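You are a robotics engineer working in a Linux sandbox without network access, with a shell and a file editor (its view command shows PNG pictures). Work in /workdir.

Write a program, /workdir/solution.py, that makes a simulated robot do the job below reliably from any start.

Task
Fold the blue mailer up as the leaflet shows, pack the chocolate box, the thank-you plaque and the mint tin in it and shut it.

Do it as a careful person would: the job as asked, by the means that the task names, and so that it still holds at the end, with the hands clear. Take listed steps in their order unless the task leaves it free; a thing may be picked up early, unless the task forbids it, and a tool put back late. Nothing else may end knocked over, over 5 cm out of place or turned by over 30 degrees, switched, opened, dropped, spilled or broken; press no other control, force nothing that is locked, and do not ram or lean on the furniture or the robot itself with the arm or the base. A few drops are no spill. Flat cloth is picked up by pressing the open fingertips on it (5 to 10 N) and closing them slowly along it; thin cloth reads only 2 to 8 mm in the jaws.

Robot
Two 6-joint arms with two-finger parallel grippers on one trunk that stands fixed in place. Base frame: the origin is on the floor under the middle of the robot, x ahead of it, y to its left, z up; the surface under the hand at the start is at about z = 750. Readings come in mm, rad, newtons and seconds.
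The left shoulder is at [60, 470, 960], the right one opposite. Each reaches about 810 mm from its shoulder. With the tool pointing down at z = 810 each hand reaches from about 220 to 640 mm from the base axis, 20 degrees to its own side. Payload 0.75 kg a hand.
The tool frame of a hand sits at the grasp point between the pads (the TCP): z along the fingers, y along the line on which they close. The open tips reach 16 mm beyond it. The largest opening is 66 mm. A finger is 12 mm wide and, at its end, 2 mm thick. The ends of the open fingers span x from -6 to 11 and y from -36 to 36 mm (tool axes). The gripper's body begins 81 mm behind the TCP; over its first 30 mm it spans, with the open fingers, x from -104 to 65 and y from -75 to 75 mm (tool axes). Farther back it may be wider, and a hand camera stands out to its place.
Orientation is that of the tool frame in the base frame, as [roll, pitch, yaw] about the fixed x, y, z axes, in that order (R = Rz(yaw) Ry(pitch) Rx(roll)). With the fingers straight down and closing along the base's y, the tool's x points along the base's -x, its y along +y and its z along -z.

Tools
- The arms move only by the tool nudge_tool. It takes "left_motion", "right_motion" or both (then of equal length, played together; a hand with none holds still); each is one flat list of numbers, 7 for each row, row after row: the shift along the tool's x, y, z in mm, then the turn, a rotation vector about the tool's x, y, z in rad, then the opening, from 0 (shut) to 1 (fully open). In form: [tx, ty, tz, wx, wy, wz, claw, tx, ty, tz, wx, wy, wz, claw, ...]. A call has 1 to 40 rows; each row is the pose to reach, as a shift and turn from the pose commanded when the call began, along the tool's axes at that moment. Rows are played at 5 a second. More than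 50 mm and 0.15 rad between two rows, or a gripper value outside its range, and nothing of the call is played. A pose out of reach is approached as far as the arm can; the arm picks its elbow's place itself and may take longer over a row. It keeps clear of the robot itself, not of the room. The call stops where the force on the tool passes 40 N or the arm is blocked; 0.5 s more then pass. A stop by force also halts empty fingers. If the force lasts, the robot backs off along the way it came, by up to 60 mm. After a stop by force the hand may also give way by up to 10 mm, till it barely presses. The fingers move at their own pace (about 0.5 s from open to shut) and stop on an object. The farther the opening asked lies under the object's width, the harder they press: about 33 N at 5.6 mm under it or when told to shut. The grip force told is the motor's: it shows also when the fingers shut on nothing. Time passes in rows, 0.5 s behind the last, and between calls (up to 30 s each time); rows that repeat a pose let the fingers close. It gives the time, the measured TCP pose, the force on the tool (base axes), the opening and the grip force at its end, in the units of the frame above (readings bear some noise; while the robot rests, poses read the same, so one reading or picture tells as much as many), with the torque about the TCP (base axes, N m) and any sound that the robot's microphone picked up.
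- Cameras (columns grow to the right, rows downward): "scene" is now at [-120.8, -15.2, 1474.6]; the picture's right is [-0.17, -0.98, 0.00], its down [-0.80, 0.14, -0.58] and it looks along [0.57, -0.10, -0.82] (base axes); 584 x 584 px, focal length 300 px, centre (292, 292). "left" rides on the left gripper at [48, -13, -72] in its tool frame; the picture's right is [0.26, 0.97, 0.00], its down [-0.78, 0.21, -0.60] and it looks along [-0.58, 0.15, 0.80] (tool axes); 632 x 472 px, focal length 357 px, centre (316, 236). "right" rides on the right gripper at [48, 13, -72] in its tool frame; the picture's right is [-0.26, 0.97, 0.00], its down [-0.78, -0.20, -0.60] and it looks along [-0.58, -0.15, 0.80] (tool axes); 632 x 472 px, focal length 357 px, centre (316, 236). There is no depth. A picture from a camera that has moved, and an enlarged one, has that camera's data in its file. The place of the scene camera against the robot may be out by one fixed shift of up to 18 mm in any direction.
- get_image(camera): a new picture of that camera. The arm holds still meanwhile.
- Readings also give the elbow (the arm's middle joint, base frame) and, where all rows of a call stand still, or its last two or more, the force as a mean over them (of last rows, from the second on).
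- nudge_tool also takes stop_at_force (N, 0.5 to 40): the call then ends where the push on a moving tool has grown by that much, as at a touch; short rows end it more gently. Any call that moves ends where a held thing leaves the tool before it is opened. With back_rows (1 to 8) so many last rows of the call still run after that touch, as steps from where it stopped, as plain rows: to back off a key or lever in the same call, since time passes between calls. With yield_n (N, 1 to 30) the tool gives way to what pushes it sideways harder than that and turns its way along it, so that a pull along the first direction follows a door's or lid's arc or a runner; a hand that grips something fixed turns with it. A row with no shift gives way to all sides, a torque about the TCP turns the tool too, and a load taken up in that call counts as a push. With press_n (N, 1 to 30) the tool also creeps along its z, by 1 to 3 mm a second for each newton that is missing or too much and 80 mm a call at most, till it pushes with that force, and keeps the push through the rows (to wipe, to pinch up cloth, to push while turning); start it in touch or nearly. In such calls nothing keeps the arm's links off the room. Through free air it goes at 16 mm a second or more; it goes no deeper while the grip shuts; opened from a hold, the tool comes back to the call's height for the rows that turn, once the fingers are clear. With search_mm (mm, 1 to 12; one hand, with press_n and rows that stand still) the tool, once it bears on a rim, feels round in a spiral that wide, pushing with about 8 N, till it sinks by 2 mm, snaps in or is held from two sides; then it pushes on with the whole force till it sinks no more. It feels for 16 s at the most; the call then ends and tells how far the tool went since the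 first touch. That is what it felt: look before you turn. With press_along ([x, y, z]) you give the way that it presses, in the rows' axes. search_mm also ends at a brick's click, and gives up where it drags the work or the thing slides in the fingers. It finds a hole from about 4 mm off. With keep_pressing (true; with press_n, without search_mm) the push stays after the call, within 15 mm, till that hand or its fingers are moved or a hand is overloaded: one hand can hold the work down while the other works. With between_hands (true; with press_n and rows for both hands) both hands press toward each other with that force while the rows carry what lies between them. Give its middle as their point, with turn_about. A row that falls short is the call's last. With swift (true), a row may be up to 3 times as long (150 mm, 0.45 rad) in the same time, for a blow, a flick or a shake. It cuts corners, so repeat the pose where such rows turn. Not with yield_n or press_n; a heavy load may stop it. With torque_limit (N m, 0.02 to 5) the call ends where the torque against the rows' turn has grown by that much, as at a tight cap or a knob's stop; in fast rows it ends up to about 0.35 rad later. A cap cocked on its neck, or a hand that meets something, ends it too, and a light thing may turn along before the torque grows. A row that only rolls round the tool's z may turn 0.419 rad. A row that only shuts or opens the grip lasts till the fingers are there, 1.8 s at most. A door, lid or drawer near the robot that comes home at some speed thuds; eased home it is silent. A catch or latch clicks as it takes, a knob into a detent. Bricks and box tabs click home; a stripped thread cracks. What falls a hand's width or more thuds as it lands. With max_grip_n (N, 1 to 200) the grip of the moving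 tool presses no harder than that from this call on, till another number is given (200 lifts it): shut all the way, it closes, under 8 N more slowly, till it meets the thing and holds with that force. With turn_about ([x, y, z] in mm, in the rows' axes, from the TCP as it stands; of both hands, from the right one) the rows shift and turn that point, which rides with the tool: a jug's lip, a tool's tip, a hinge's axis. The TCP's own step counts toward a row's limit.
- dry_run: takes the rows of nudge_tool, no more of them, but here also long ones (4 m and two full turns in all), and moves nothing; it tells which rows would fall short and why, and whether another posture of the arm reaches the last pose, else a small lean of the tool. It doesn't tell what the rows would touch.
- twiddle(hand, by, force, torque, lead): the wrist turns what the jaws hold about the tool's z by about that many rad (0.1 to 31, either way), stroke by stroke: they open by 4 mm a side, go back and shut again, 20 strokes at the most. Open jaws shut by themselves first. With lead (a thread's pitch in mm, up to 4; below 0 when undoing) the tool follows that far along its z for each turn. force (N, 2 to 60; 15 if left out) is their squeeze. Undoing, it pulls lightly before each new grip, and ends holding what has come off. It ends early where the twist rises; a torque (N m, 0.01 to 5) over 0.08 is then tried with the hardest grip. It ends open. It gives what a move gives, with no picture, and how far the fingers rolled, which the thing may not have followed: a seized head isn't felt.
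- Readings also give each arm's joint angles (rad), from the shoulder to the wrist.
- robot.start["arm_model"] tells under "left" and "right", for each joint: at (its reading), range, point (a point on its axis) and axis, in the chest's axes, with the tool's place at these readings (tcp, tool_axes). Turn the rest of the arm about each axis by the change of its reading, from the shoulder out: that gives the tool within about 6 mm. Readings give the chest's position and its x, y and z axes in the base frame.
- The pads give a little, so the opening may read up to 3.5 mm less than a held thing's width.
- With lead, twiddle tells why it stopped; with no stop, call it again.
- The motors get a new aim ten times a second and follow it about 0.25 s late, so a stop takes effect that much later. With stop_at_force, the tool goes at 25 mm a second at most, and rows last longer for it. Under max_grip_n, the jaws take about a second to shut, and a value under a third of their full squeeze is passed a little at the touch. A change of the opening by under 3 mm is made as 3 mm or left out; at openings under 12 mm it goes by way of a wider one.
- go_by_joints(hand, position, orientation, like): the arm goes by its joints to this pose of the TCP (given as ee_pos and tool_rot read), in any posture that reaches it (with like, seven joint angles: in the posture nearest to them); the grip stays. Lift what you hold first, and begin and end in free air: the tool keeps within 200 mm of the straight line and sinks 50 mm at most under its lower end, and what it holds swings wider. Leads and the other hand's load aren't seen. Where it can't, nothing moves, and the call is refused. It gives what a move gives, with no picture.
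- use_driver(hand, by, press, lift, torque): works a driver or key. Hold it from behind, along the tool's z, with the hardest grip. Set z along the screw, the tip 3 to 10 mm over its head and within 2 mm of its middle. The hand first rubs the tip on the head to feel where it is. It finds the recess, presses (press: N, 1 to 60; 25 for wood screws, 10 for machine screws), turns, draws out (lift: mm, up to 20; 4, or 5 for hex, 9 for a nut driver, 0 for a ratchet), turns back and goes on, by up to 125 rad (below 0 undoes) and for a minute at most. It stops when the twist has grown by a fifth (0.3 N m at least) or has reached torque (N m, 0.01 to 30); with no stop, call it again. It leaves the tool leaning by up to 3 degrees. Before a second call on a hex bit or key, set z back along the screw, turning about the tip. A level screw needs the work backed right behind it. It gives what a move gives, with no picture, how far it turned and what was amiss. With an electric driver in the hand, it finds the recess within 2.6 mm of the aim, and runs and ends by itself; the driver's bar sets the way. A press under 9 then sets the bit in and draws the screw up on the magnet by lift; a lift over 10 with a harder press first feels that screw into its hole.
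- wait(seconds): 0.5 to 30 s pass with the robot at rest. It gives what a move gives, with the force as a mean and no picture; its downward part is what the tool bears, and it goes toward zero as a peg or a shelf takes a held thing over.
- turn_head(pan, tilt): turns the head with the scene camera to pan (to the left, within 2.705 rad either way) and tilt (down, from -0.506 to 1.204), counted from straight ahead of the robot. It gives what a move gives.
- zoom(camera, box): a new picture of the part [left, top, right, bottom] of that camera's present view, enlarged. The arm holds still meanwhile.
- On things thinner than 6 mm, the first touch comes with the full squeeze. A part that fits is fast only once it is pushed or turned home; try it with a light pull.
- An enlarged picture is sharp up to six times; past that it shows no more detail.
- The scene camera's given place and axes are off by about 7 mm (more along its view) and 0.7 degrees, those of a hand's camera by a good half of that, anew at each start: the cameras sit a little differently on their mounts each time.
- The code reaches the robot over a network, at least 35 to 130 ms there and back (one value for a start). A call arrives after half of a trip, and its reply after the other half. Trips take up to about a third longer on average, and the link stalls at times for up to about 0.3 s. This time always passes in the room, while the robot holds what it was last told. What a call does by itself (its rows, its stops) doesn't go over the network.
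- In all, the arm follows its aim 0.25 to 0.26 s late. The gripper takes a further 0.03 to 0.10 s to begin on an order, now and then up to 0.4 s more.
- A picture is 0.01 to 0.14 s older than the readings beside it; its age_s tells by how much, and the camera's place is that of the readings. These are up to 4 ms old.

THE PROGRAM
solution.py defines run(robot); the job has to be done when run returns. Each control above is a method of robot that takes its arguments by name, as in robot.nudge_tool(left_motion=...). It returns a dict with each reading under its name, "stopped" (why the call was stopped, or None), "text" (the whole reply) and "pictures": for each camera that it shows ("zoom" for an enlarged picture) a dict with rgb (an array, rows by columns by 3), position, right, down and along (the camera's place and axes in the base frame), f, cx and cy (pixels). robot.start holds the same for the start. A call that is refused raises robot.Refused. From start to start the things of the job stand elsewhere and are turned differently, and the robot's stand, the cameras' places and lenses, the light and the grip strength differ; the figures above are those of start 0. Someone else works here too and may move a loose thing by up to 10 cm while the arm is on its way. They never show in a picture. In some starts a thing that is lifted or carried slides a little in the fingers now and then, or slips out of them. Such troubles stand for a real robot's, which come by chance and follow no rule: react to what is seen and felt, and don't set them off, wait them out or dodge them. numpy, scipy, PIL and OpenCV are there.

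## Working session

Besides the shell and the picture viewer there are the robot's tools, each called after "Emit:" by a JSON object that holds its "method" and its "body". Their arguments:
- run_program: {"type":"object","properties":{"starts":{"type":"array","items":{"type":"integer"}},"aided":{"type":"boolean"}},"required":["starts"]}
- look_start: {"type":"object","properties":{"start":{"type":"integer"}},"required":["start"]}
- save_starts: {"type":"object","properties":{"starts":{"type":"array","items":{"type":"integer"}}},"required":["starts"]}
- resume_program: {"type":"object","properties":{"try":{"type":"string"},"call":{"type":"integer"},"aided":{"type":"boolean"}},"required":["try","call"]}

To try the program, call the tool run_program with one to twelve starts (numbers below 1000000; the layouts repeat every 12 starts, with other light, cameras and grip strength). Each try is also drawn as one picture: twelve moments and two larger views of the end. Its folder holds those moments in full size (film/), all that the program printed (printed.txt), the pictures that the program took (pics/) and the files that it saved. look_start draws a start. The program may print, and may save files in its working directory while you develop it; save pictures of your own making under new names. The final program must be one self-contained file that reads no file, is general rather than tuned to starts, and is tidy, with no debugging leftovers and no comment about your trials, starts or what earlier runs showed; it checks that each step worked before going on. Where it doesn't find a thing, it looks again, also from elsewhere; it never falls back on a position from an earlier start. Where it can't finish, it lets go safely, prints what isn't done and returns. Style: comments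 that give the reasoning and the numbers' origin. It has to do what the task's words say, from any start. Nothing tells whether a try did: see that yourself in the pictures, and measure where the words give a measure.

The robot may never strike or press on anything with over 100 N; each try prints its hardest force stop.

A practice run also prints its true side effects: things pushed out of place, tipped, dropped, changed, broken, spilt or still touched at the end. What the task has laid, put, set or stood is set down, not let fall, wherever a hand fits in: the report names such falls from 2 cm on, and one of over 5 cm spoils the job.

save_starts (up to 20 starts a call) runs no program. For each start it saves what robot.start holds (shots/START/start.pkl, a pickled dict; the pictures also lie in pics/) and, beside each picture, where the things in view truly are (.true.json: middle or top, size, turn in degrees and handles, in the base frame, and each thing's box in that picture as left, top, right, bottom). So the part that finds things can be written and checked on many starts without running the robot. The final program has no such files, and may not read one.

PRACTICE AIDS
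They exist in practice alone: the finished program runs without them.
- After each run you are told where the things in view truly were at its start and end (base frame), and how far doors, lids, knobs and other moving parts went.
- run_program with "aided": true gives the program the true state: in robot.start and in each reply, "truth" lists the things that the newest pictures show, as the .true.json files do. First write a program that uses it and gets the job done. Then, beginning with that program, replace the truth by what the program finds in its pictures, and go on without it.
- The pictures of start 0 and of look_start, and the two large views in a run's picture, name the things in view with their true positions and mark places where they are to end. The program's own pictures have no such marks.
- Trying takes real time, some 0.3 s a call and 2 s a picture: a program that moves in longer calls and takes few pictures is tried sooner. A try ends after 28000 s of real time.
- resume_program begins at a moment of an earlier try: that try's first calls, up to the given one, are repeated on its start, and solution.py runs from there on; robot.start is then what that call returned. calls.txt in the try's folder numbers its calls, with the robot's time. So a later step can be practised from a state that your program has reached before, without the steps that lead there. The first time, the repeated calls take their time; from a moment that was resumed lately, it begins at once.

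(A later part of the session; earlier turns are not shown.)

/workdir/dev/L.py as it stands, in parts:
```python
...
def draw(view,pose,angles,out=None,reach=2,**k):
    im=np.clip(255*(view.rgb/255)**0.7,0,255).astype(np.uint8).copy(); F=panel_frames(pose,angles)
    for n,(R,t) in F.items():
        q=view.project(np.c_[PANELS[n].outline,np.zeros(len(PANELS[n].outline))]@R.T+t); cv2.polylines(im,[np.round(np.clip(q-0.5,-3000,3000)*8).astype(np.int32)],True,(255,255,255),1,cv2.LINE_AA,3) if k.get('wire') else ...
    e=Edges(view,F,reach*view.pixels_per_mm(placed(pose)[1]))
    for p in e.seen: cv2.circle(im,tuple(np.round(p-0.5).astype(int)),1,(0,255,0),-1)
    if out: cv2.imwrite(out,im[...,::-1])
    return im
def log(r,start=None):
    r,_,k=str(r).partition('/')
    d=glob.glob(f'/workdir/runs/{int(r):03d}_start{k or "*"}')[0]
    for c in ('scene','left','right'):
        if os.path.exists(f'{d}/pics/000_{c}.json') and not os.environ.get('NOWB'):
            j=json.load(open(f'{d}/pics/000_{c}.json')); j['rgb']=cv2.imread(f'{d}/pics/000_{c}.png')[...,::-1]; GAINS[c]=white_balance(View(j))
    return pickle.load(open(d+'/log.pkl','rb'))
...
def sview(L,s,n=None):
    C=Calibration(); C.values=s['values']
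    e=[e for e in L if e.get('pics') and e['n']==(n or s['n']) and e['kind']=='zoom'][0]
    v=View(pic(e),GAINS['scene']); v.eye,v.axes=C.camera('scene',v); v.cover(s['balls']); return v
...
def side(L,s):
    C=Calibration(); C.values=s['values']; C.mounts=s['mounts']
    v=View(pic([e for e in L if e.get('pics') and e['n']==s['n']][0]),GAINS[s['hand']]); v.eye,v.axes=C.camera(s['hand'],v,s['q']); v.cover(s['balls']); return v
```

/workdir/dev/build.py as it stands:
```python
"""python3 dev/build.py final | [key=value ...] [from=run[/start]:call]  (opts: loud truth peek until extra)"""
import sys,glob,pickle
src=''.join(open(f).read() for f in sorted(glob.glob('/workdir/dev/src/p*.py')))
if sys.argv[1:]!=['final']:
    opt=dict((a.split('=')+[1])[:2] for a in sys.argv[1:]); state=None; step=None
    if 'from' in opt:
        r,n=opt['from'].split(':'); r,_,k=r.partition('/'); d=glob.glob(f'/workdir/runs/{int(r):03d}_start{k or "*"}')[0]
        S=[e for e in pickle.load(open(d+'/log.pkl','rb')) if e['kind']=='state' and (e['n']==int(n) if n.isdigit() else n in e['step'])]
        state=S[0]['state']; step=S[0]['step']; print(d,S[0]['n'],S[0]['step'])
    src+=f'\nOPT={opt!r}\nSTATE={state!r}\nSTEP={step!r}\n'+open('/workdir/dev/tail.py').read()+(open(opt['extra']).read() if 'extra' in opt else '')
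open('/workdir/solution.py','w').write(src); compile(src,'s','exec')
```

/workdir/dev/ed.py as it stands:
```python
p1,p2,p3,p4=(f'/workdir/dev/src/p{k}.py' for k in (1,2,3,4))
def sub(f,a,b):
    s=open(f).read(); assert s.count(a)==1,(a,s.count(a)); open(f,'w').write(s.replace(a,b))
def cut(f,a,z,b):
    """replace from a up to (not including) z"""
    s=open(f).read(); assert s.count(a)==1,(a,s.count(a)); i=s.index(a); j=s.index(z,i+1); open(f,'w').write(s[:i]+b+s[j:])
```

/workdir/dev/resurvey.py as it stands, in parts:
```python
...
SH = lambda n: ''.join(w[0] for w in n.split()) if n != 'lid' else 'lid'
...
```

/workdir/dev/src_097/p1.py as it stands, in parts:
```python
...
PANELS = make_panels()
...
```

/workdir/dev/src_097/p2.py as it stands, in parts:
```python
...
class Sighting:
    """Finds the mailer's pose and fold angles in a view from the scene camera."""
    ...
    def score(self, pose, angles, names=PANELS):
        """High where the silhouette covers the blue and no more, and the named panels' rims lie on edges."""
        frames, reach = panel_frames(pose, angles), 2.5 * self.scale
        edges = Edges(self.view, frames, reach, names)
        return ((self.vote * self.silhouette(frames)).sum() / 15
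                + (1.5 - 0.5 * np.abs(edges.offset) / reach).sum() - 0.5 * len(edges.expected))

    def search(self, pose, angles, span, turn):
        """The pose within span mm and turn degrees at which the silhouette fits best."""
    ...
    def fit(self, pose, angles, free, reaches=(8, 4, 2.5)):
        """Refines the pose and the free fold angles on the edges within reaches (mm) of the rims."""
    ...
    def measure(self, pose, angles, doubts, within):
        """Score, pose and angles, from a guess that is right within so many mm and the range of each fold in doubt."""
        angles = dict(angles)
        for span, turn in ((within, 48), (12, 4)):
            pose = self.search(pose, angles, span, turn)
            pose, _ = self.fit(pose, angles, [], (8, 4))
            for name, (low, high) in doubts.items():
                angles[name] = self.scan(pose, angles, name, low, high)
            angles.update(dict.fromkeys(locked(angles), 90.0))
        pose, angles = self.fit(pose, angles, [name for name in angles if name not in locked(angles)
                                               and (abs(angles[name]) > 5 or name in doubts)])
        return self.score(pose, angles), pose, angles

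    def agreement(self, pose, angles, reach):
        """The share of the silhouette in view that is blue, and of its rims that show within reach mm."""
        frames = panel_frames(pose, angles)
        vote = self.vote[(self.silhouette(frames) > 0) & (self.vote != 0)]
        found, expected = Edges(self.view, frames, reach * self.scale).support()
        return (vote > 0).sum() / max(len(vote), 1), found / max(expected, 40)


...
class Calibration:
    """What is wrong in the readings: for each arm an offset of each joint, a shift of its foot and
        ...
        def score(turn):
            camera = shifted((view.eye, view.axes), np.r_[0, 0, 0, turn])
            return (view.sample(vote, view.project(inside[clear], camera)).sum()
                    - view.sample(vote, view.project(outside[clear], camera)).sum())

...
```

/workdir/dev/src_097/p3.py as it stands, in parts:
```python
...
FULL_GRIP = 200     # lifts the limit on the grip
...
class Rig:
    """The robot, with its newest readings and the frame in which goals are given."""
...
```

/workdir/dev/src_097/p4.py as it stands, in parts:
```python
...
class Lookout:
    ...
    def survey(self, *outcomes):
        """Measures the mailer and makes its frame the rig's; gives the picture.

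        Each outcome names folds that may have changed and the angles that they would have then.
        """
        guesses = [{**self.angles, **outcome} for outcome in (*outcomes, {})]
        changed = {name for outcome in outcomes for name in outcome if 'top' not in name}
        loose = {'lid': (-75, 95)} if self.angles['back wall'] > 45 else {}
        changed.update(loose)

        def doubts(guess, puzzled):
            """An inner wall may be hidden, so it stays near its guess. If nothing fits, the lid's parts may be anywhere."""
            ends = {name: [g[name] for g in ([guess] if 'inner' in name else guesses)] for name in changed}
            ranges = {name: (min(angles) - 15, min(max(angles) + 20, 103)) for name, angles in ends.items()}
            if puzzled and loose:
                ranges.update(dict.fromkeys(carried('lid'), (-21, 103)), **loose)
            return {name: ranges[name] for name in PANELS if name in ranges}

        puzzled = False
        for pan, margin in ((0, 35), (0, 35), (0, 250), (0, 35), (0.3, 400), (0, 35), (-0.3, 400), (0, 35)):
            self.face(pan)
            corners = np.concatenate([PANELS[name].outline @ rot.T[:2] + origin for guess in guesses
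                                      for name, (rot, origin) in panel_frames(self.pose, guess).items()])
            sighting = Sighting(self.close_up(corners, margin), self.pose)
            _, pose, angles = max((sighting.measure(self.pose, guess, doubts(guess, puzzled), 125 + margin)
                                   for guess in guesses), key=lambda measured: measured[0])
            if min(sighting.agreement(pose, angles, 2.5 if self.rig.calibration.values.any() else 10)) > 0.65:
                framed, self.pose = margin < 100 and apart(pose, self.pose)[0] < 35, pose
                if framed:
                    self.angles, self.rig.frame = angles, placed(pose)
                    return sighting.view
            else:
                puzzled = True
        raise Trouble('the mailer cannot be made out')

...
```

```bash
cd /workdir; cat > dev/x_nogrip.py <<'E'

_call2 = Rig.call
def call2(self, control, **a):
    if a.get('max_grip_n') == FULL_GRIP: del a['max_grip_n']
    return _call2(self, control, **a)
Rig.call = call2
E
python3 dev/build.py loud extra=dev/x_nogrip.py "from=98/42:left wing" "until=right wing"
```

```text
/workdir/runs/098_start42 382 fold in the left wing
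```

Emit:
{"method": "resume_program", "body": {"try": "098_start42", "call": 382, "aided": true}}

```text
start 42: the program ran to its end; ended at 891 s after 26 calls; force stops 0; side effects: gift box is still touched; picture: runs/099_start42/film.png
truly, at the start (base frame, mm): blue mailer middle [312.0, -76.0, 751.0], turned -124.0 degrees; chocolate box middle [328.0, 365.0, 758.0], turned -64.0 degrees; blue mailer inside top [315.0, -78.0, 753.0], turned -124.0 degrees; thank-you plaque middle [291.0, -387.0, 758.0], turned -89.0 degrees; mint tin middle [378.0, -366.0, 758.0], turned -100.0 degrees; blue mailer left outer wall middle [389.0, 36.0, 751.0], turned to -0.0 degrees (shut 90.0, open 0.0); blue mailer left front ear middle [303.0, 75.0, 751.0], turned to -0.0 degrees (shut 90.0, open 0.0); blue mailer left wall top middle [412.0, 70.0, 751.0], turned to 0.0 degrees (shut 90.0, open 0.0); blue mailer left back ear middle [456.0, -29.0, 751.0], turned to 0.0 degrees (shut 90.0, open 0.0); blue mailer left inner wall middle [434.0, 103.0, 751.0], turned to 0.0 degrees (shut 90.0, open 0.0); blue mailer front wall middle [234.0, -23.0, 751.0], turned to -0.0 degrees (shut 90.0, open 0.0); blue mailer back wall middle [390.0, -129.0, 751.0], turned to -0.0 degrees (shut 90.0, open 0.0); blue mailer right lid wing middle [401.0, -276.0, 751.0], turned to 0.0 degrees (shut 90.0, open 0.0); blue mailer right back ear middle [321.0, -228.0, 751.0], turned to 0.0 degrees (shut 90.0, open 0.0); blue mailer left lid wing middle [530.0, -86.0, 751.0], turned to 0.0 degrees (shut 90.0, open 0.0); blue mailer lid middle [466.0, -181.0, 751.0], turned to -0.0 degrees (shut 90.0, open 0.0)
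truly, at the end (base frame, mm): blue mailer middle [398.0, -22.0, 751.0], turned -89.0 degrees; chocolate box middle [326.0, 475.0, 758.0], turned -90.0 degrees; blue mailer inside top [402.0, -22.0, 753.0], turned -89.0 degrees; thank-you plaque middle [305.0, -477.0, 758.0], turned -88.0 degrees; mint tin middle [423.0, -479.0, 758.0], turned -89.0 degrees; blue mailer front wall middle [341.0, -23.0, 789.0], turned to 89.5 degrees (shut 90.0, open 0.0); blue mailer back wall middle [455.0, -21.0, 789.0], turned to 89.5 degrees (shut 90.0, open 0.0); blue mailer right inner wall middle [400.0, -113.0, 790.0], turned to 91.5 degrees (shut 90.0, open 0.0); blue mailer right front ear middle [368.0, -118.0, 788.0], turned to 89.5 degrees (shut 90.0, open 0.0); blue mailer right outer wall middle [400.0, -121.0, 789.0], turned to 89.6 degrees (shut 90.0, open 0.0); blue mailer right back ear middle [431.0, -117.0, 788.0], turned to 89.5 degrees (shut 90.0, open 0.0); blue mailer right wall top middle [400.0, -117.0, 827.0], turned to 88.0 degrees (shut 90.0, open 0.0); blue mailer left inner wall middle [397.0, 69.0, 790.0], turned to 89.3 degrees (shut 90.0, open 0.0); blue mailer left front ear middle [365.0, 73.0, 788.0], turned to 89.5 degrees (shut 90.0, open 0.0); blue mailer left outer wall middle [396.0, 76.0, 789.0], turned to 89.6 degrees (shut 90.0, open 0.0); blue mailer left wall top middle [397.0, 73.0, 827.0], turned to 90.1 degrees (shut 90.0, open 0.0)
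truly, parts that move: blue mailer left outer wall turns from 90 (shut) to 0 (open) degrees: -0 at the start, -0 to 90.4 on the way, 89.6 at the end; blue mailer left front ear turns from 90 (shut) to 0 (open) degrees: -0 at the start, -55 to 172 on the way, 89.5 at the end; blue mailer left wall top turns from 90 (shut) to 0 (open) degrees: 0 at the start, 0 to 99.4 on the way, 90.1 at the end; blue mailer left back ear turns from 90 (shut) to 0 (open) degrees: 0 at the start, -78.8 to 172 on the way, 89.5 at the end; blue mailer left inner wall turns from 90 (shut) to 0 (open) degrees: 0 at the start, -0.1 to 109.8 on the way, 89.3 at the end; blue mailer front wall turns from 90 (shut) to 0 (open) degrees: -0 at the start, -0 to 154.1 on the way, 89.5 at the end; blue mailer back wall turns from 90 (shut) to 0 (open) degrees: -0 at the start, -0 to 162 on the way, 89.5 at the end; blue mailer right lid wing turns from 90 (shut) to 0 (open) degrees: 0 at the start, 0 to 53 on the way, 12.6 at the end
382 FOLD IN THE LEFT WING t=841
386   at [397.1 -23.3   0.5] err [-0.4 -0.4  0. ] 3 looks
390   at [396.9 -23.1   0.1] err [-0.3 -0.4 -0.4] 
397   at [397.  -22.6   0.2] err [-0.2  0.1 -0.4] 
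401   side view lid=-48/-47 tf=61/61 rw=13 lw=-2
408   at [396.7 -22.4   0.4] err [-0.8  0.1 -0.1] lid=-50 lw=95
```

```bash
cd /workdir; python3 dev/build.py loud "from=98/42:left wing" "until=right wing"; python3 - <<'E'
exec(open('dev/L.py').read())
for r,a in (('98/42',399),('99',401)):
    L=log(r); print([(e['n'],round(e['r']['time_s'],1),e['r']['left_width'],e['r']['left_finger_force']) for e in L if e['kind'] in('nudge_tool','wait') and a-1<=e['n']<=a+6])
E
```

```text
/workdir/runs/098_start42 382 fold in the left wing
[(398, 870.7, 65.9, 0.1), (400, 875.7, 0.0, 25.1), (401, 876.8, 0.0, 26.0), (402, 881.6, 26.1, 0.0), (403, 882.9, 4.1, 0.0), (404, 886.5, 4.0, 0.0), (405, 890.0, 66.1, 0.2)]
[(400, 871.2, 65.9, 0.1), (402, 876.5, 0.0, 25.6), (403, 877.3, 0.0, 25.7), (404, 882.2, 26.1, 0.5), (405, 883.5, 6.7, 11.3), (406, 887.1, 6.7, 11.9), (407, 890.4, 65.5, 0.1)]
```

Emit:
{"method": "resume_program", "body": {"try": "098_start42", "call": 382, "aided": true}}

```text
start 42: the program ran to its end; ended at 895 s after 27 calls; force stops 0; side effects: gift box is still touched; picture: runs/100_start42/film.png
truly, at the start (base frame, mm): blue mailer middle [312.0, -76.0, 751.0], turned -124.0 degrees; chocolate box middle [328.0, 365.0, 758.0], turned -64.0 degrees; blue mailer inside top [315.0, -78.0, 753.0], turned -124.0 degrees; thank-you plaque middle [291.0, -387.0, 758.0], turned -89.0 degrees; mint tin middle [378.0, -366.0, 758.0], turned -100.0 degrees; blue mailer left outer wall middle [389.0, 36.0, 751.0], turned to -0.0 degrees (shut 90.0, open 0.0); blue mailer left front ear middle [303.0, 75.0, 751.0], turned to -0.0 degrees (shut 90.0, open 0.0); blue mailer left wall top middle [412.0, 70.0, 751.0], turned to 0.0 degrees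 (shut 90.0, open 0.0); blue mailer left back ear middle [456.0, -29.0, 751.0], turned to 0.0 degrees (shut 90.0, open 0.0); blue mailer left inner wall middle [434.0, 103.0, 751.0], turned to 0.0 degrees (shut 90.0, open 0.0); blue mailer front wall middle [234.0, -23.0, 751.0], turned to -0.0 degrees (shut 90.0, open 0.0); blue mailer back wall middle [390.0, -129.0, 751.0], turned to -0.0 degrees (shut 90.0, open 0.0); blue mailer right lid wing middle [401.0, -276.0, 751.0], turned to 0.0 degrees (shut 90.0, open 0.0); blue mailer right back ear middle [321.0, -228.0, 751.0], turned to 0.0 degrees (shut 90.0, open 0.0); blue mailer left lid wing middle [530.0, -86.0, 751.0], turned to 0.0 degrees (shut 90.0, open 0.0); blue mailer lid middle [466.0, -181.0, 751.0], turned to -0.0 degrees (shut 90.0, open 0.0)
truly, at the end (base frame, mm): blue mailer middle [398.0, -22.0, 751.0], turned -89.0 degrees; chocolate box middle [326.0, 475.0, 758.0], turned -90.0 degrees; blue mailer inside top [402.0, -22.0, 753.0], turned -89.0 degrees; thank-you plaque middle [305.0, -477.0, 758.0], turned -88.0 degrees; mint tin middle [423.0, -479.0, 758.0], turned -89.0 degrees; blue mailer front wall middle [341.0, -23.0, 789.0], turned to 89.5 degrees (shut 90.0, open 0.0); blue mailer back wall middle [455.0, -21.0, 789.0], turned to 89.9 degrees (shut 90.0, open 0.0); blue mailer right inner wall middle [400.0, -113.0, 790.0], turned to 91.6 degrees (shut 90.0, open 0.0); blue mailer right front ear middle [368.0, -118.0, 788.0], turned to 89.5 degrees (shut 90.0, open 0.0); blue mailer right outer wall middle [400.0, -121.0, 789.0], turned to 89.6 degrees (shut 90.0, open 0.0); blue mailer right back ear middle [431.0, -117.0, 788.0], turned to 89.5 degrees (shut 90.0, open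 0.0); blue mailer right wall top middle [400.0, -117.0, 827.0], turned to 87.8 degrees (shut 90.0, open 0.0); blue mailer left inner wall middle [397.0, 69.0, 790.0], turned to 89.5 degrees (shut 90.0, open 0.0); blue mailer left front ear middle [365.0, 73.0, 788.0], turned to 89.5 degrees (shut 90.0, open 0.0); blue mailer left outer wall middle [396.0, 76.0, 789.0], turned to 89.6 degrees (shut 90.0, open 0.0); blue mailer left wall top middle [397.0, 73.0, 827.0], turned to 90.0 degrees (shut 90.0, open 0.0)
truly, parts that move: blue mailer left outer wall turns from 90 (shut) to 0 (open) degrees: -0 at the start, -0 to 89.6 on the way, 89.6 at the end; blue mailer left front ear turns from 90 (shut) to 0 (open) degrees: -0 at the start, -0 to 89.5 on the way, 89.5 at the end; blue mailer left wall top turns from 90 (shut) to 0 (open) degrees: 0 at the start, 0 to 90.3 on the way, 90 at the end; blue mailer left back ear turns from 90 (shut) to 0 (open) degrees: 0 at the start, 0 to 0 on the way, 0 at the end; blue mailer left inner wall turns from 90 (shut) to 0 (open) degrees: 0 at the start, 0 to 89.5 on the way, 89.5 at the end; blue mailer front wall turns from 90 (shut) to 0 (open) degrees: -0 at the start, -0 to 89.5 on the way, 89.5 at the end; blue mailer back wall turns from 90 (shut) to 0 (open) degrees: -0 at the start, -0 to 89.9 on the way, 89.9 at the end; blue mailer right lid wing turns from 90 (shut) to 0 (open) degrees: 0 at the start, 0 to 12.6 on the way, 12.6 at the end
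382 FOLD IN THE LEFT WING t=841
386   at [397.1 -23.3   0.5] err [-0.3 -0.5 -0.1] 3 looks
390   at [396.8 -23.1   0.2] err [-0.3 -0.4 -0.4] 
398   at [397.  -22.5   0.1] err [-0.1  0.1 -0.4] 
402   side view lid=-48/-47 tf=60/61 rw=13 lbe=84 lw=-2
409   at [396.7 -22.5   0.4] err [-0.8 -0.  -0.2] lid=-49 lw=96
```

```bash
cd /workdir; grep -B3 -A12 "SURVEY FAILED" runs/098_start4[28]/dev.txt | cut -c17-130 | head -44; cat dev/resurvey.py; cat > /tmp/a.py <<'E'
exec(open('dev/L.py').read())
L=log('98/47'); s=[s for s in L if s['kind']=='survey' and s['n']==455][0]
print(s['n0'],s['outs'],s['before'],s['ta'])
ims=[]
for n in (s['n0']+1,s['n0']+2,455):
    v=sview(L,s,n); 
    im=draw(v,s['before'][0] if n<455 else s['pose'],{**s['before'][1],'left wing':97,'lid':-29} if n<455 else s['angles'],None,wire=1)
    ims.append(im[...,::-1])
cv2.imwrite('/tmp/m.png',np.hstack(ims))
E
python3 /tmp/a.py
```

```text
/dev.txt-457   at [397.7 -24.5   0.7] err [-0.4 -0.1  0.1] 
/dev.txt-463   at [398.5 -23.    0.5] err [-0.6 -0.1 -0.1] 
/dev.txt-469   side view lid=-27/-26 tf=50/61 rw=99 lw=99
/dev.txt:492 SURVEY FAILED
/dev.txt-492   TROUBLE the mailer cannot be made out [('inspect_lid', 1792), ('survey', 1848)]
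/dev.txt-499   at [399.4 -21.9   0.7] err [-1.  -0.1  0.2] 
/dev.txt-504   side view lid=-51/-51 tf=64/61 rw=99 lw=99
/dev.txt-504 PACK THE CHOCOLATE BOX t=1106
/dev.txt-505   at [399.4 -21.9   0.7] err [-0.6 -0.4  0.3] 
/dev.txt-511   at [378.6   2.7  -0.3] err [-0.  -0.4  0.2] 
/dev.txt-527   at [378.7   2.7  -0.3] err [-0.2 -0.2  0.2] 
/dev.txt-535   at [380.5   1.    0.1] err [-0.1 -0.4  0.4] 
/dev.txt-536 PACK THE THANK-YOU PLAQUE t=1170
/dev.txt-537   at [380.6   1.1   0.1] err [ 0.  -0.3  0.3] 
/dev.txt-548   at [380.7   1.2   0.1] err [-0.3 -0.1  0.4] 
/dev.txt-556   at [382.7   1.7  -0.5] err [ 0.1 -0.3  0. ] 

/dev.txt-448   at [404.2 -23.2   2.8] err [-0.3 -0.6 -0.5] 
/dev.txt-454   at [404.2 -22.8   2.7] err [-0.6 -0.4 -0.7] 
/dev.txt-460   side view lid=-27/-28 tf=50/62 rw=99 lw=99
/dev.txt:483 SURVEY FAILED
/dev.txt-483   TROUBLE the mailer cannot be made out [('inspect_lid', 1792), ('survey', 1848)]
/dev.txt-491   at [404.7 -22.5   3. ] err [-0.5 -0.8 -0.5] 
/dev.txt-496   side view lid=-51/-52 tf=65/62 rw=99 lw=99
/dev.txt-496 PACK THE CHOCOLATE BOX t=1015
/dev.txt-497   at [404.7 -22.4   3. ] err [-0.2 -0.8 -0.3] 
/dev.txt-504   at [378.    1.2  -0.2] err [ 0.1 -0.6 -0.4] 2 looks
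/dev.txt-512   find chocolate box [460. 476.  89.] err [ 1.1 -4.6 -0.5]
/dev.txt-515   find chocolate box [459. 475.  89.] err [ 0.6 -4.8 -0.2]
/dev.txt-521   at [378.    1.1  -0.2] err [ 0.3 -0.8 -0.3] 
/dev.txt-529   at [380.4   0.    0.5] err [ 0.2 -0.8 -0.1] 
/dev.txt-530 PACK THE THANK-YOU PLAQUE t=1078
/dev.txt-531   at [380.4  -0.    0.5] err [ 0.1 -0.8 -0.1] 
"""replays logged surveys: python3 dev/resurvey.py RUN/START first last"""
exec(open('/workdir/dev/L.py').read())
SH = lambda n: ''.join(w[0] for w in n.split()) if n != 'lid' else 'lid'
def replay(r,a,b,extra=None):
    L=log(r); carry=None; errs=[]
    for s in L:
        if s['kind']!='survey' or not a<=s['n']<=b or s['tp'] is None: continue
        class R: calibration=Calibration(); frame=None; reply={'pictures':{}}
        R.calibration.values=s['values']
        class L2(Lookout):
            def face(self,pan): pass
            def close_up(self,*k): return sview(L,s)
        lo=L2(R); lo.pose,lo.angles=s['before'][0],carry or s['before'][1]
        try: lo.survey(*(s['outs'] or (extra(lo) if extra else ())))
        except Trouble: print(s['n'],'FAILED'); continue
        carry=lo.angles; e=lo.pose-s['tp']; errs.append(e); fr=s['fresh']
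        print(s['n'],e.round(1),*[f"{SH(n)}={lo.angles[n]:.0f}/{fr[n]:.0f}" for n in fr if n in PANELS and (abs(lo.angles[n]-fr[n])>8 and 'inner' not in n and 'top' not in n or n in('lid','tuck flap'))],end=' | ')
    print('\n',r,'max',np.abs(errs).max(0).round(1))
if __name__=='__main__': replay(sys.argv[1],int(sys.argv[2]),int(sys.argv[3]))
439 ({'left wing': 97},) (array([398.14026224, -22.15846932,   1.70232687]), {'base': 0.0, 'front wall': 90.0, 'back wall': 90.0, 'lid': np.float64(-24.0), 'tuck flap': np.float64(70.0), 'left back ear': 90.0, 'left front ear': 90.0, 'left wing': np.float64(14.63765891639733), 'left outer wall': 90.0, 'left wall top': 90.0, 'left inner wall': 90.0, 'right back ear': 90.0, 'right front ear': 90.0, 'right wing': np.float64(14.694876580335242), 'right outer wall': 90.0, 'right wall top': 90.0, 'right inner wall': 90.0}) {'left inner wall': 89.8, 'right inner wall': 91.2, 'left wall top': 89.7, 'right wall top': 88.2, 'left back ear': 89.5, 'left outer wall': 89.6, 'right front ear': 89.5, 'left wing': 0.1, 'right outer wall': 89.6, 'left front ear': 89.5, 'lid': -29.4, 'tuck flap': 62.2, 'back wall': 90.0, 'right wing': 10.5, 'right back ear': 89.5, 'front wall': 89.6}
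```

View /tmp/m.png

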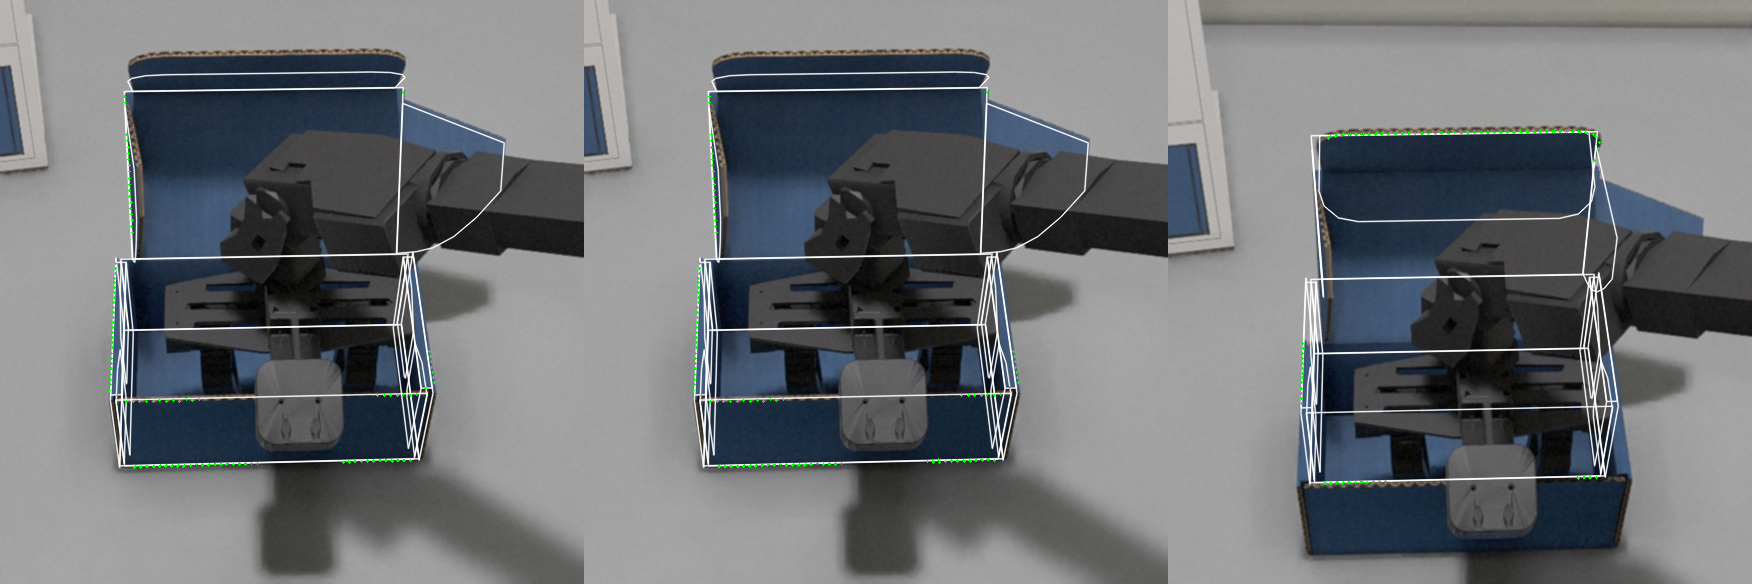

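```bash
cd /workdir; sed -n 1,156p dev/src/p2.py; cat > /tmp/a.py <<'E'
exec(open('dev/L.py').read())
ims=[]
for r,n in (('98/47',455),('98/42',492)):
    L=log(r); s=[s for s in L if s['kind']=='survey' and s['n']==n][0]
    v=sview(L,s,s['n0']+1); p,a=s['before']; S=Sighting(v,p); g={**a,**(s['outs'][0] if s['outs'] else {})}
    print({k:round(g[k]) for k in ('lid','tuck flap')}, p.round())
    print('search',S.search(p,g,160,48).round())
    for lid,tf in ((g['lid'],g['tuck flap']),(-29,50),(-51,63)):
        t={**g,'lid':lid,'tuck flap':tf}; print(lid,tf,round(S.score(p,t)),np.round(S.agreement(p,t,2.5),2))
    sc,p2,a2=S.measure(p,g,{'lid':(-75,95)},160); print(round(sc),p2.round(),{k:round(a2[k]) for k in ('lid','tuck flap')},np.round(S.agreement(p2,a2,2.5),2))
    ims.append(cv2.resize(np.clip(128+100*S.vote/np.abs(S.vote).max(),0,255).astype(np.uint8),(584,584),interpolation=0))
cv2.imwrite('/tmp/m.png',np.hstack(ims))
E
python3 /tmp/a.py
```

```text
# ---------------------------------------------------------------------------------- pictures

class View:
    """A picture, rid of its colour cast by gains, with its camera's place as given and as corrected."""

    def __init__(self, picture, gains=1):
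        self.f, self.centre = picture['f'], np.array([picture['cx'], picture['cy']])
        self.given = np.array(picture['position']), np.c_[picture['right'], picture['down'], picture['along']]
        self.eye, self.axes = self.given
        self.covered = np.zeros(picture['rgb'].shape[:2], np.uint8)
        self.rgb = cv2.GaussianBlur((picture['rgb'] * gains).astype(np.float32), (0, 0), 0.7)
        red, blue = self.rgb[..., 0], self.rgb[..., 2]
        self.chroma = blue - red
        # In light or shade the card's (b - r) / (b + r) is about 0.33; table and robot stay under 0.1.
        self.blue = np.clip((self.chroma / (blue + red + 12) - 0.09) / 0.2, 0, 1)
        # Each pixel votes for card or against it. The black fingers and the box's dark inside abstain.
        self.vote = np.where((self.blue < 0.5) & (self.rgb.max(2) < 45), 0, self.blue - 0.5).astype(np.float32)

    def project(self, points, camera=None):
        eye, axes = camera or (self.eye, self.axes)
        local = (points - eye) @ axes
        return self.centre + self.f * local[..., :2] / np.maximum(local[..., 2:], 1)

    def on_level(self, pixels, z):
        rays = np.c_[(pixels - self.centre) / self.f, np.ones(len(pixels))] @ self.axes.T
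        return self.eye + rays * (z - self.eye[2]) / rays[:, 2:]

    def pixels_per_mm(self, point):
        return self.f / ((point - self.eye) @ self.axes[:, 2])

    @staticmethod
    def sample(image, pixels, outside=0.0):
        return ndimage.map_coordinates(image, [pixels[..., 1] - 0.5, pixels[..., 0] - 0.5], order=1, cval=outside)

    def cover(self, balls):
        for centre, radius in balls:
            cv2.circle(self.covered, tuple(int(k) for k in self.project(centre)),
                       int(radius * abs(self.pixels_per_mm(centre))), 1, -1)

    def unseen(self, points):
        """Which points lie behind the deck or behind an arm."""
        rays = points - self.eye
        hidden = (points + rays * (DECK_Z - points[..., 2:]) / rays[..., 2:])[..., 0] < DECK_X + 6
        hidden &= (points[..., 2] < DECK_Z) & (self.eye[2] > DECK_Z)
        return hidden | (self.sample(self.covered, self.project(points)) > 0)


def shifted(camera, change):
    """A camera moved by change[:3] and turned by change[3:] degrees, both along its own axes."""
    eye, axes = camera
    return eye + axes @ change[:3], axes @ rotmat(np.radians(change[3:]))


class Edges:
    """Where the rims of the panels should show in a view, and where the blue really ends near them.

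    A rim shows against the table, or, where it is cut, by the brown flutes of its cut face.
    """

    def __init__(self, view, frames, reach, names=PANELS, against_table=False):
        parts = []
        for name in names:
            (rot, origin), panel = frames[name], PANELS[name]
            lift = MID * np.sign((view.eye - origin) @ rot[:, 2])
            local, count = panel.rim + [0, 0, lift], len(panel.rim)
            parts.append((np.full(count, name, object), local, local @ rot.T + origin, panel.outward @ rot.T,
                          np.tile(rot[:, 2], (count, 1)), panel.cut))
        owner, local, points, outward, normal, cut = map(np.concatenate, zip(*parts))
        rays = unit(points - view.eye)
        squareness = np.abs((rays * normal).sum(1))
        cut_face = -(rays * outward).sum(1) * CARD
        hidden, backed = view.unseen(points), np.zeros(len(points), bool)
        for name, frame in frames.items():
            depth, gap = self._pierce(view.eye, points, name, frame)
            hidden |= (owner != name) & (gap < 1.5) & (depth < 0.998)
            backed |= (owner != name) & (self._pierce(view.eye, points + 3 * outward, name, frame)[1] < 0.5)
        pixels = view.project(points)
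        margin = np.minimum(pixels, np.array(view.blue.shape[::-1]) - pixels).min(1)
        use = ~hidden & (squareness > 0.15) & (margin > 6) & ((points - view.eye) @ view.axes[:, 2] > 20)
        use &= ~backed if against_table else ~backed | (cut & (cut_face > 1.2))
        pixels, points, outward = pixels[use], points[use], outward[use]
        along = unit(view.project(points + np.cross(outward, normal[use])) - pixels)
        across = along[:, ::-1] * [1, -1]
        across *= np.sign(((view.project(points + outward) - pixels) * across).sum(1))[:, None]
        offset, found = self._search(view, pixels, across, reach, against_table)
        self.expected = owner[use]
        self.owner, self.local, self.points = self.expected[found], local[use][found], points[found]
        self.seen, self.across = (pixels + across * offset[:, None])[found], across[found]
        self.offset, self.view = offset[found], view

    @staticmethod
    def _pierce(eye, points, name, frame):
        """Where the rays to the points meet a panel: as a share of their length, and how far they miss it."""
        rot, origin = frame
        start, rays = (eye - origin) @ rot, (points - eye) @ rot
        steep = np.where(np.abs(rays[:, 2]) < 1e-6, 1e-6, rays[:, 2])
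        depth = -start[2] / steep
        slant = np.minimum(MID * np.hypot(rays[:, 0], rays[:, 1]) / np.abs(steep), 30)
        return depth, PANELS[name].outside(start + rays * depth[:, None]) - slant

    @staticmethod
    def _search(view, pixels, across, reach, against_table):
        """The steepest fall of the blue within reach pixels of each point, to a part of a pixel."""
        steps = np.arange(-reach - 5, reach + 5.01, 0.5)
        lines = pixels[:, None] + across[:, None] * steps[None, :, None]
        blue, chroma = view.sample(view.blue, lines), view.sample(view.chroma, lines)

        def ahead(values, shift):
            return values[:, 10 + shift:len(steps) - 10 + shift]

        good = ahead(blue, -5) - np.minimum(ahead(blue, 3), ahead(blue, 6)) > 0.5
        if against_table:     # the table is redder than the card; the black fingers are not
            red = view.sample(view.rgb[..., 0], lines)
            good &= ahead(red, 10) > np.maximum(1.3 * ahead(red, -5), 30)
        fall = (ahead(chroma, -1) - ahead(chroma, 1)) / (np.abs(ahead(chroma, -5)) + 10)
        merit = np.where(good, fall, 0) * (1 - 0.4 * np.abs(steps[10:-10]) / reach)
        rows, best = np.arange(len(pixels)), merit.argmax(1)
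        window = np.clip(best[:, None] + np.arange(-3, 4), 0, fall.shape[1] - 1)
        weight = np.maximum((ahead(chroma, -1) - ahead(chroma, 1))[rows[:, None], window], 1e-3)**2
        return (steps[10:-10][window] * weight).sum(1) / weight.sum(1), merit[rows, best] > 0.08

    def misfit(self, frames=None, camera=None):
        """Pixels by which the found edges miss the rims, for other folds or another camera."""
        points = self.points
        if frames:
            points = points.copy()
            for name in set(self.owner):
                mine = self.owner == name
                points[mine] = self.local[mine] @ frames[name][0].T + frames[name][1]
        return ((self.view.project(points, camera) - self.seen) * self.across).sum(1)

    def support(self, names=PANELS):
        """How many rim points of these panels were found, and how many should have been."""
        return tuple(sum(name in names for name in owners) for owners in (self.owner, self.expected))


def robust_fit(misfit, spread, scale, start=None):
    """Least squares in which errors well over scale count for little.

    spread is how far each unknown is expected to lie from 0.
    """
    spread = np.array(spread, float)
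    x = np.zeros(len(spread)) if start is None else start
    for _ in range(8):
        errors = misfit(x) / scale
        slopes = np.array([(misfit(x + step) / scale - errors) * 1e3 for step in np.diag(spread * 1e-3)])
        weighted = slopes / (1 + errors**2)
        step = np.linalg.solve(weighted @ slopes.T + np.eye(len(x)), -weighted @ errors - x / spread)
        x = x + step * spread
        if np.abs(step).max() < 0.002:
            break
    return x


{'lid': -24, 'tuck flap': 70} [398. -22.   2.]
search [422. -22.   2.]
-24.0 70.0 565 [0.94 0.96]
-29 50 576 [0.83 0.75]
-51 63 517 [0.78 0.71]
417 [454. -21.   2.] {'lid': -6, 'tuck flap': 71} [0.89 0.64]
{'lid': -27, 'tuck flap': 50} [399. -23.   1.]
search [414. -22.   1.]
-27.0 50.0 689 [0.94 0.73]
-29 50 711 [0.94 0.74]
-51 63 822 [0.97 0.99]
578 [430. -21.   0.] {'lid': -27, 'tuck flap': 56} [0.9  0.53]
```

View /tmp/m.png

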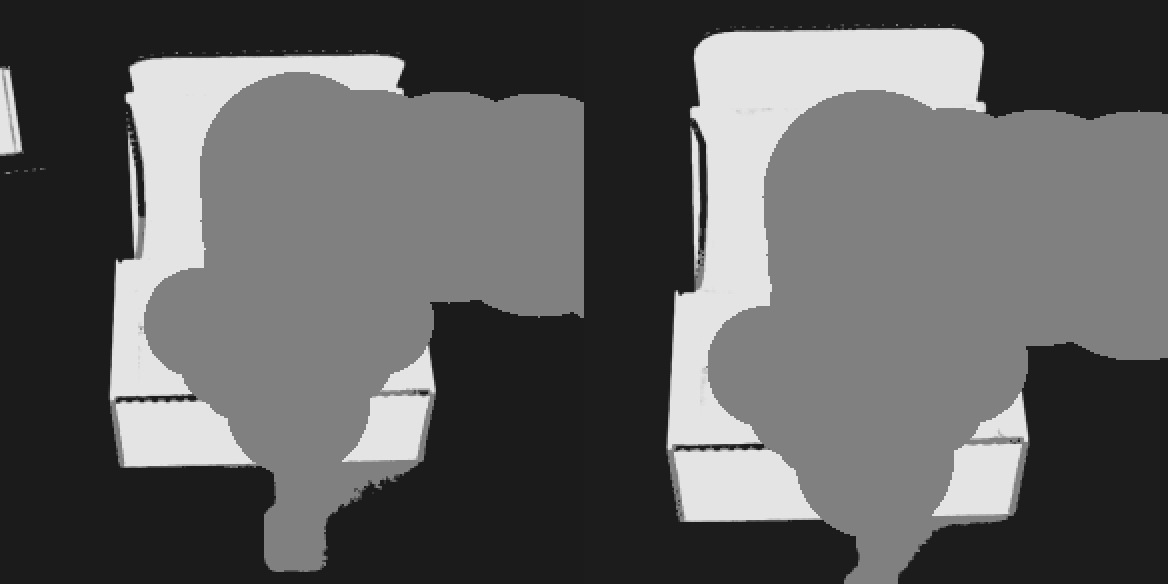

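```bash
cd /workdir; python3 - <<'E'
exec(open('dev/ed.py').read())
sub(p2,"""        for span, turn in ((within, 48), (12, 4)):
            pose = self.search(pose, angles, span, turn)
            pose, _ = self.fit(pose, angles, [], (8, 4))
""","""        for span, turn in ((within, 48), (12, 4)):
            if span:
                pose, _ = self.fit(self.search(pose, angles, span, turn), angles, [], (8, 4))
""")
sub(p4,"""            _, pose, angles = max((sighting.measure(self.pose, guess, doubts(guess, puzzled), 125 + margin)
                                   for guess in guesses), key=lambda measured: measured[0])
""","""            # A fold that is guessed wrong misleads the wide search, so the old pose is tried as well.
            _, pose, angles = max((sighting.measure(self.pose, guess, doubts(guess, puzzled), within)
                                   for guess in guesses for within in (0, 125 + margin)), key=lambda fit: fit[0])
""")
sub(p4,"""        loose = {'lid': (-75, 95)} if self.angles['back wall'] > 45 else {}
""","""        loose = {name: span for name, span, folded in (('lid', (-75, 95), 'back wall'), ('tuck flap', (35, 103), 'tuck flap'))
                 if self.angles[folded] > 30}
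""")
E
cat > dev/resurvey2.py <<'E'
"""replays every logged survey of runs from its logged prior; prints outliers: python3 dev/resurvey2.py RUN/START ..."""
exec(open('/workdir/dev/resurvey.py').read().split("if __name__")[0])
def rep(r,a=0,b=9999):
    L=log(r); errs=[]; old=[]; t0=time.time()
    for s in L:
        if s['kind']!='survey' or not a<=s['n']<=b or s['tp'] is None or not s['values'][:6].any(): continue
        zs=[e['n'] for e in L if e['kind']=='zoom' and s['n0']<e['n']<=s['n']]
        class R: calibration=Calibration(); frame=None; reply={'pictures':{}}
        R.calibration.values=s['values']; used=[]
        class L2(Lookout):
            def face(self,pan): pass
            def close_up(self,*k):
                used.append(1)
                if len(used)>len(zs): raise Trouble
                return sview(L,s,zs[len(used)-1])
        lo=L2(R); lo.pose,lo.angles=s['before']
        try: lo.survey(*s['outs'])
        except Trouble: print('  ',s['n'],'FAILED',len(zs)); continue
        e=lo.pose-s['tp']; errs.append(e); old.append(s['pose']-s['tp']); fr=s['fresh']
        d=[f"{SH(n)}={lo.angles[n]:.0f}(was {s['angles'][n]:.0f})/{s['ta'].get(n,0):.0f}" for n in PANELS if abs(lo.angles[n]-s['angles'][n])>7]
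        if np.abs(e).max()>3 or d or len(used)<len(zs)-1: print('  ',s['n'],e.round(1),len(used),len(zs),*d)
    print(r,len(errs),'rms',np.sqrt(np.mean(np.square(errs),0)).round(2),'old',np.sqrt(np.mean(np.square(old),0)).round(2),round(time.time()-t0),'s',flush=True)
for x in sys.argv[1:]:
    r,*ab=x.split(':'); rep(r,*map(int,ab))
E
(python3 dev/resurvey2.py 98/42 98/47:0:460 > /tmp/r1.txt 2>&1 &) ; python3 dev/resurvey2.py 98/48 98/43; sleep 5; cat /tmp/r1.txt
```

```text
Traceback (most recent call last):
  File "/workdir/dev/resurvey2.py", line 24, in <module>
    r,*ab=x.split(':'); rep(r,*map(int,ab))
                        ~~~^^^^^^^^^^^^^^^^
  File "/workdir/dev/resurvey2.py", line 19, in rep
    e=lo.pose-s['tp']; errs.append(e); old.append(s['pose']-s['tp']); fr=s['fresh']
                                                                         ~^^^^^^^^^
KeyError: 'fresh'
```

```bash
cd /workdir; sed -i "s/; fr=s\['fresh'\]$//" dev/resurvey2.py; pkill -f resurvey2; export OMP_NUM_THREADS=1 OPENBLAS_NUM_THREADS=1; python3 dev/resurvey2.py 98/42 98/47:0:460 > /tmp/r1.txt 2>&1 & python3 dev/resurvey2.py 98/48 98/43; wait; cat /tmp/r1.txt
```

```text
   483 [-0.9 -0.7 -1. ] 1 8 lid=-39(was -27)/-52
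98/48 57 rms [0.67 0.69 0.44] old [0.67 0.69 0.48] 137 s
   595 [-1.6  0.3 -0.5] 1 1 lid=55(was 107)/12 tf=36(was 88)/58
98/43 59 rms [0.55 0.43 0.32] old [0.53 0.43 0.32] 123 s
   492 [-0.9 -0.1  0.1] 1 8 lid=-44(was -27)/-51
98/42 60 rms [0.6  0.4  0.23] old [0.59 0.4  0.24] 150 s
   455 [-0.2  0.9 -0.2] 1 8 lid=-32(was -7)/-29 tf=63(was 106)/62 rw=15(was 84)/10
98/47 41 rms [0.52 0.59 0.3 ] old [8.7  0.74 0.3 ] 110 s
```

```bash
cd /workdir; cat > /tmp/a.py <<'E'
exec(open('dev/L.py').read())
ims=[]
for r,n in (('98/47',422),('98/47',433),('98/42',410),('98/42',504)):
    L=log(r); s=[s for s in L if s['kind']=='side' and s['n']==n][0]
    v=side(L,s); print(s['n'],s['hand'],{k:round(s['angles'][k]) for k in('lid','tuck flap')},{k:round(s['before'][k]) for k in('lid','tuck flap')})
    S=Sighting(v,s['pose'])
    print([ (f,round(S.score(s['pose'],{**s['angles'],'tuck flap':f}))) for f in range(35,100,5)])
    ims.append(draw(v,s['pose'],s['angles'],None,wire=1)[...,::-1])
cv2.imwrite('/tmp/m.png',np.vstack([np.hstack(ims[:2]),np.hstack(ims[2:])]))
E
python3 /tmp/a.py
```

```text
422 left {'lid': -48, 'tuck flap': 67} {'lid': -47, 'tuck flap': 61}
[(35, 847), (40, 859), (45, 874), (50, 891), (55, 911), (60, 961), (65, 1008), (70, 992), (75, 959), (80, 931), (85, 908), (90, 891), (95, 875)]
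433 left {'lid': -24, 'tuck flap': 70} {'lid': -24, 'tuck flap': 64}
[(35, 721), (40, 733), (45, 747), (50, 762), (55, 782), (60, 808), (65, 867), (70, 888), (75, 859), (80, 828), (85, 803), (90, 778), (95, 759)]
410 left {'lid': -18, 'tuck flap': 48} {'lid': -19, 'tuck flap': 52}
[(35, 684), (40, 705), (45, 776), (50, 795), (55, 715), (60, 692), (65, 674), (70, 659), (75, 651), (80, 649), (85, 642), (90, 636), (95, 630)]
504 left {'lid': -51, 'tuck flap': 64} {'lid': -44, 'tuck flap': 56}
[(35, 1022), (40, 1033), (45, 1047), (50, 1060), (55, 1078), (60, 1145), (65, 1159), (70, 1137), (75, 1111), (80, 1092), (85, 1077), (90, 1067), (95, 1060)]
```

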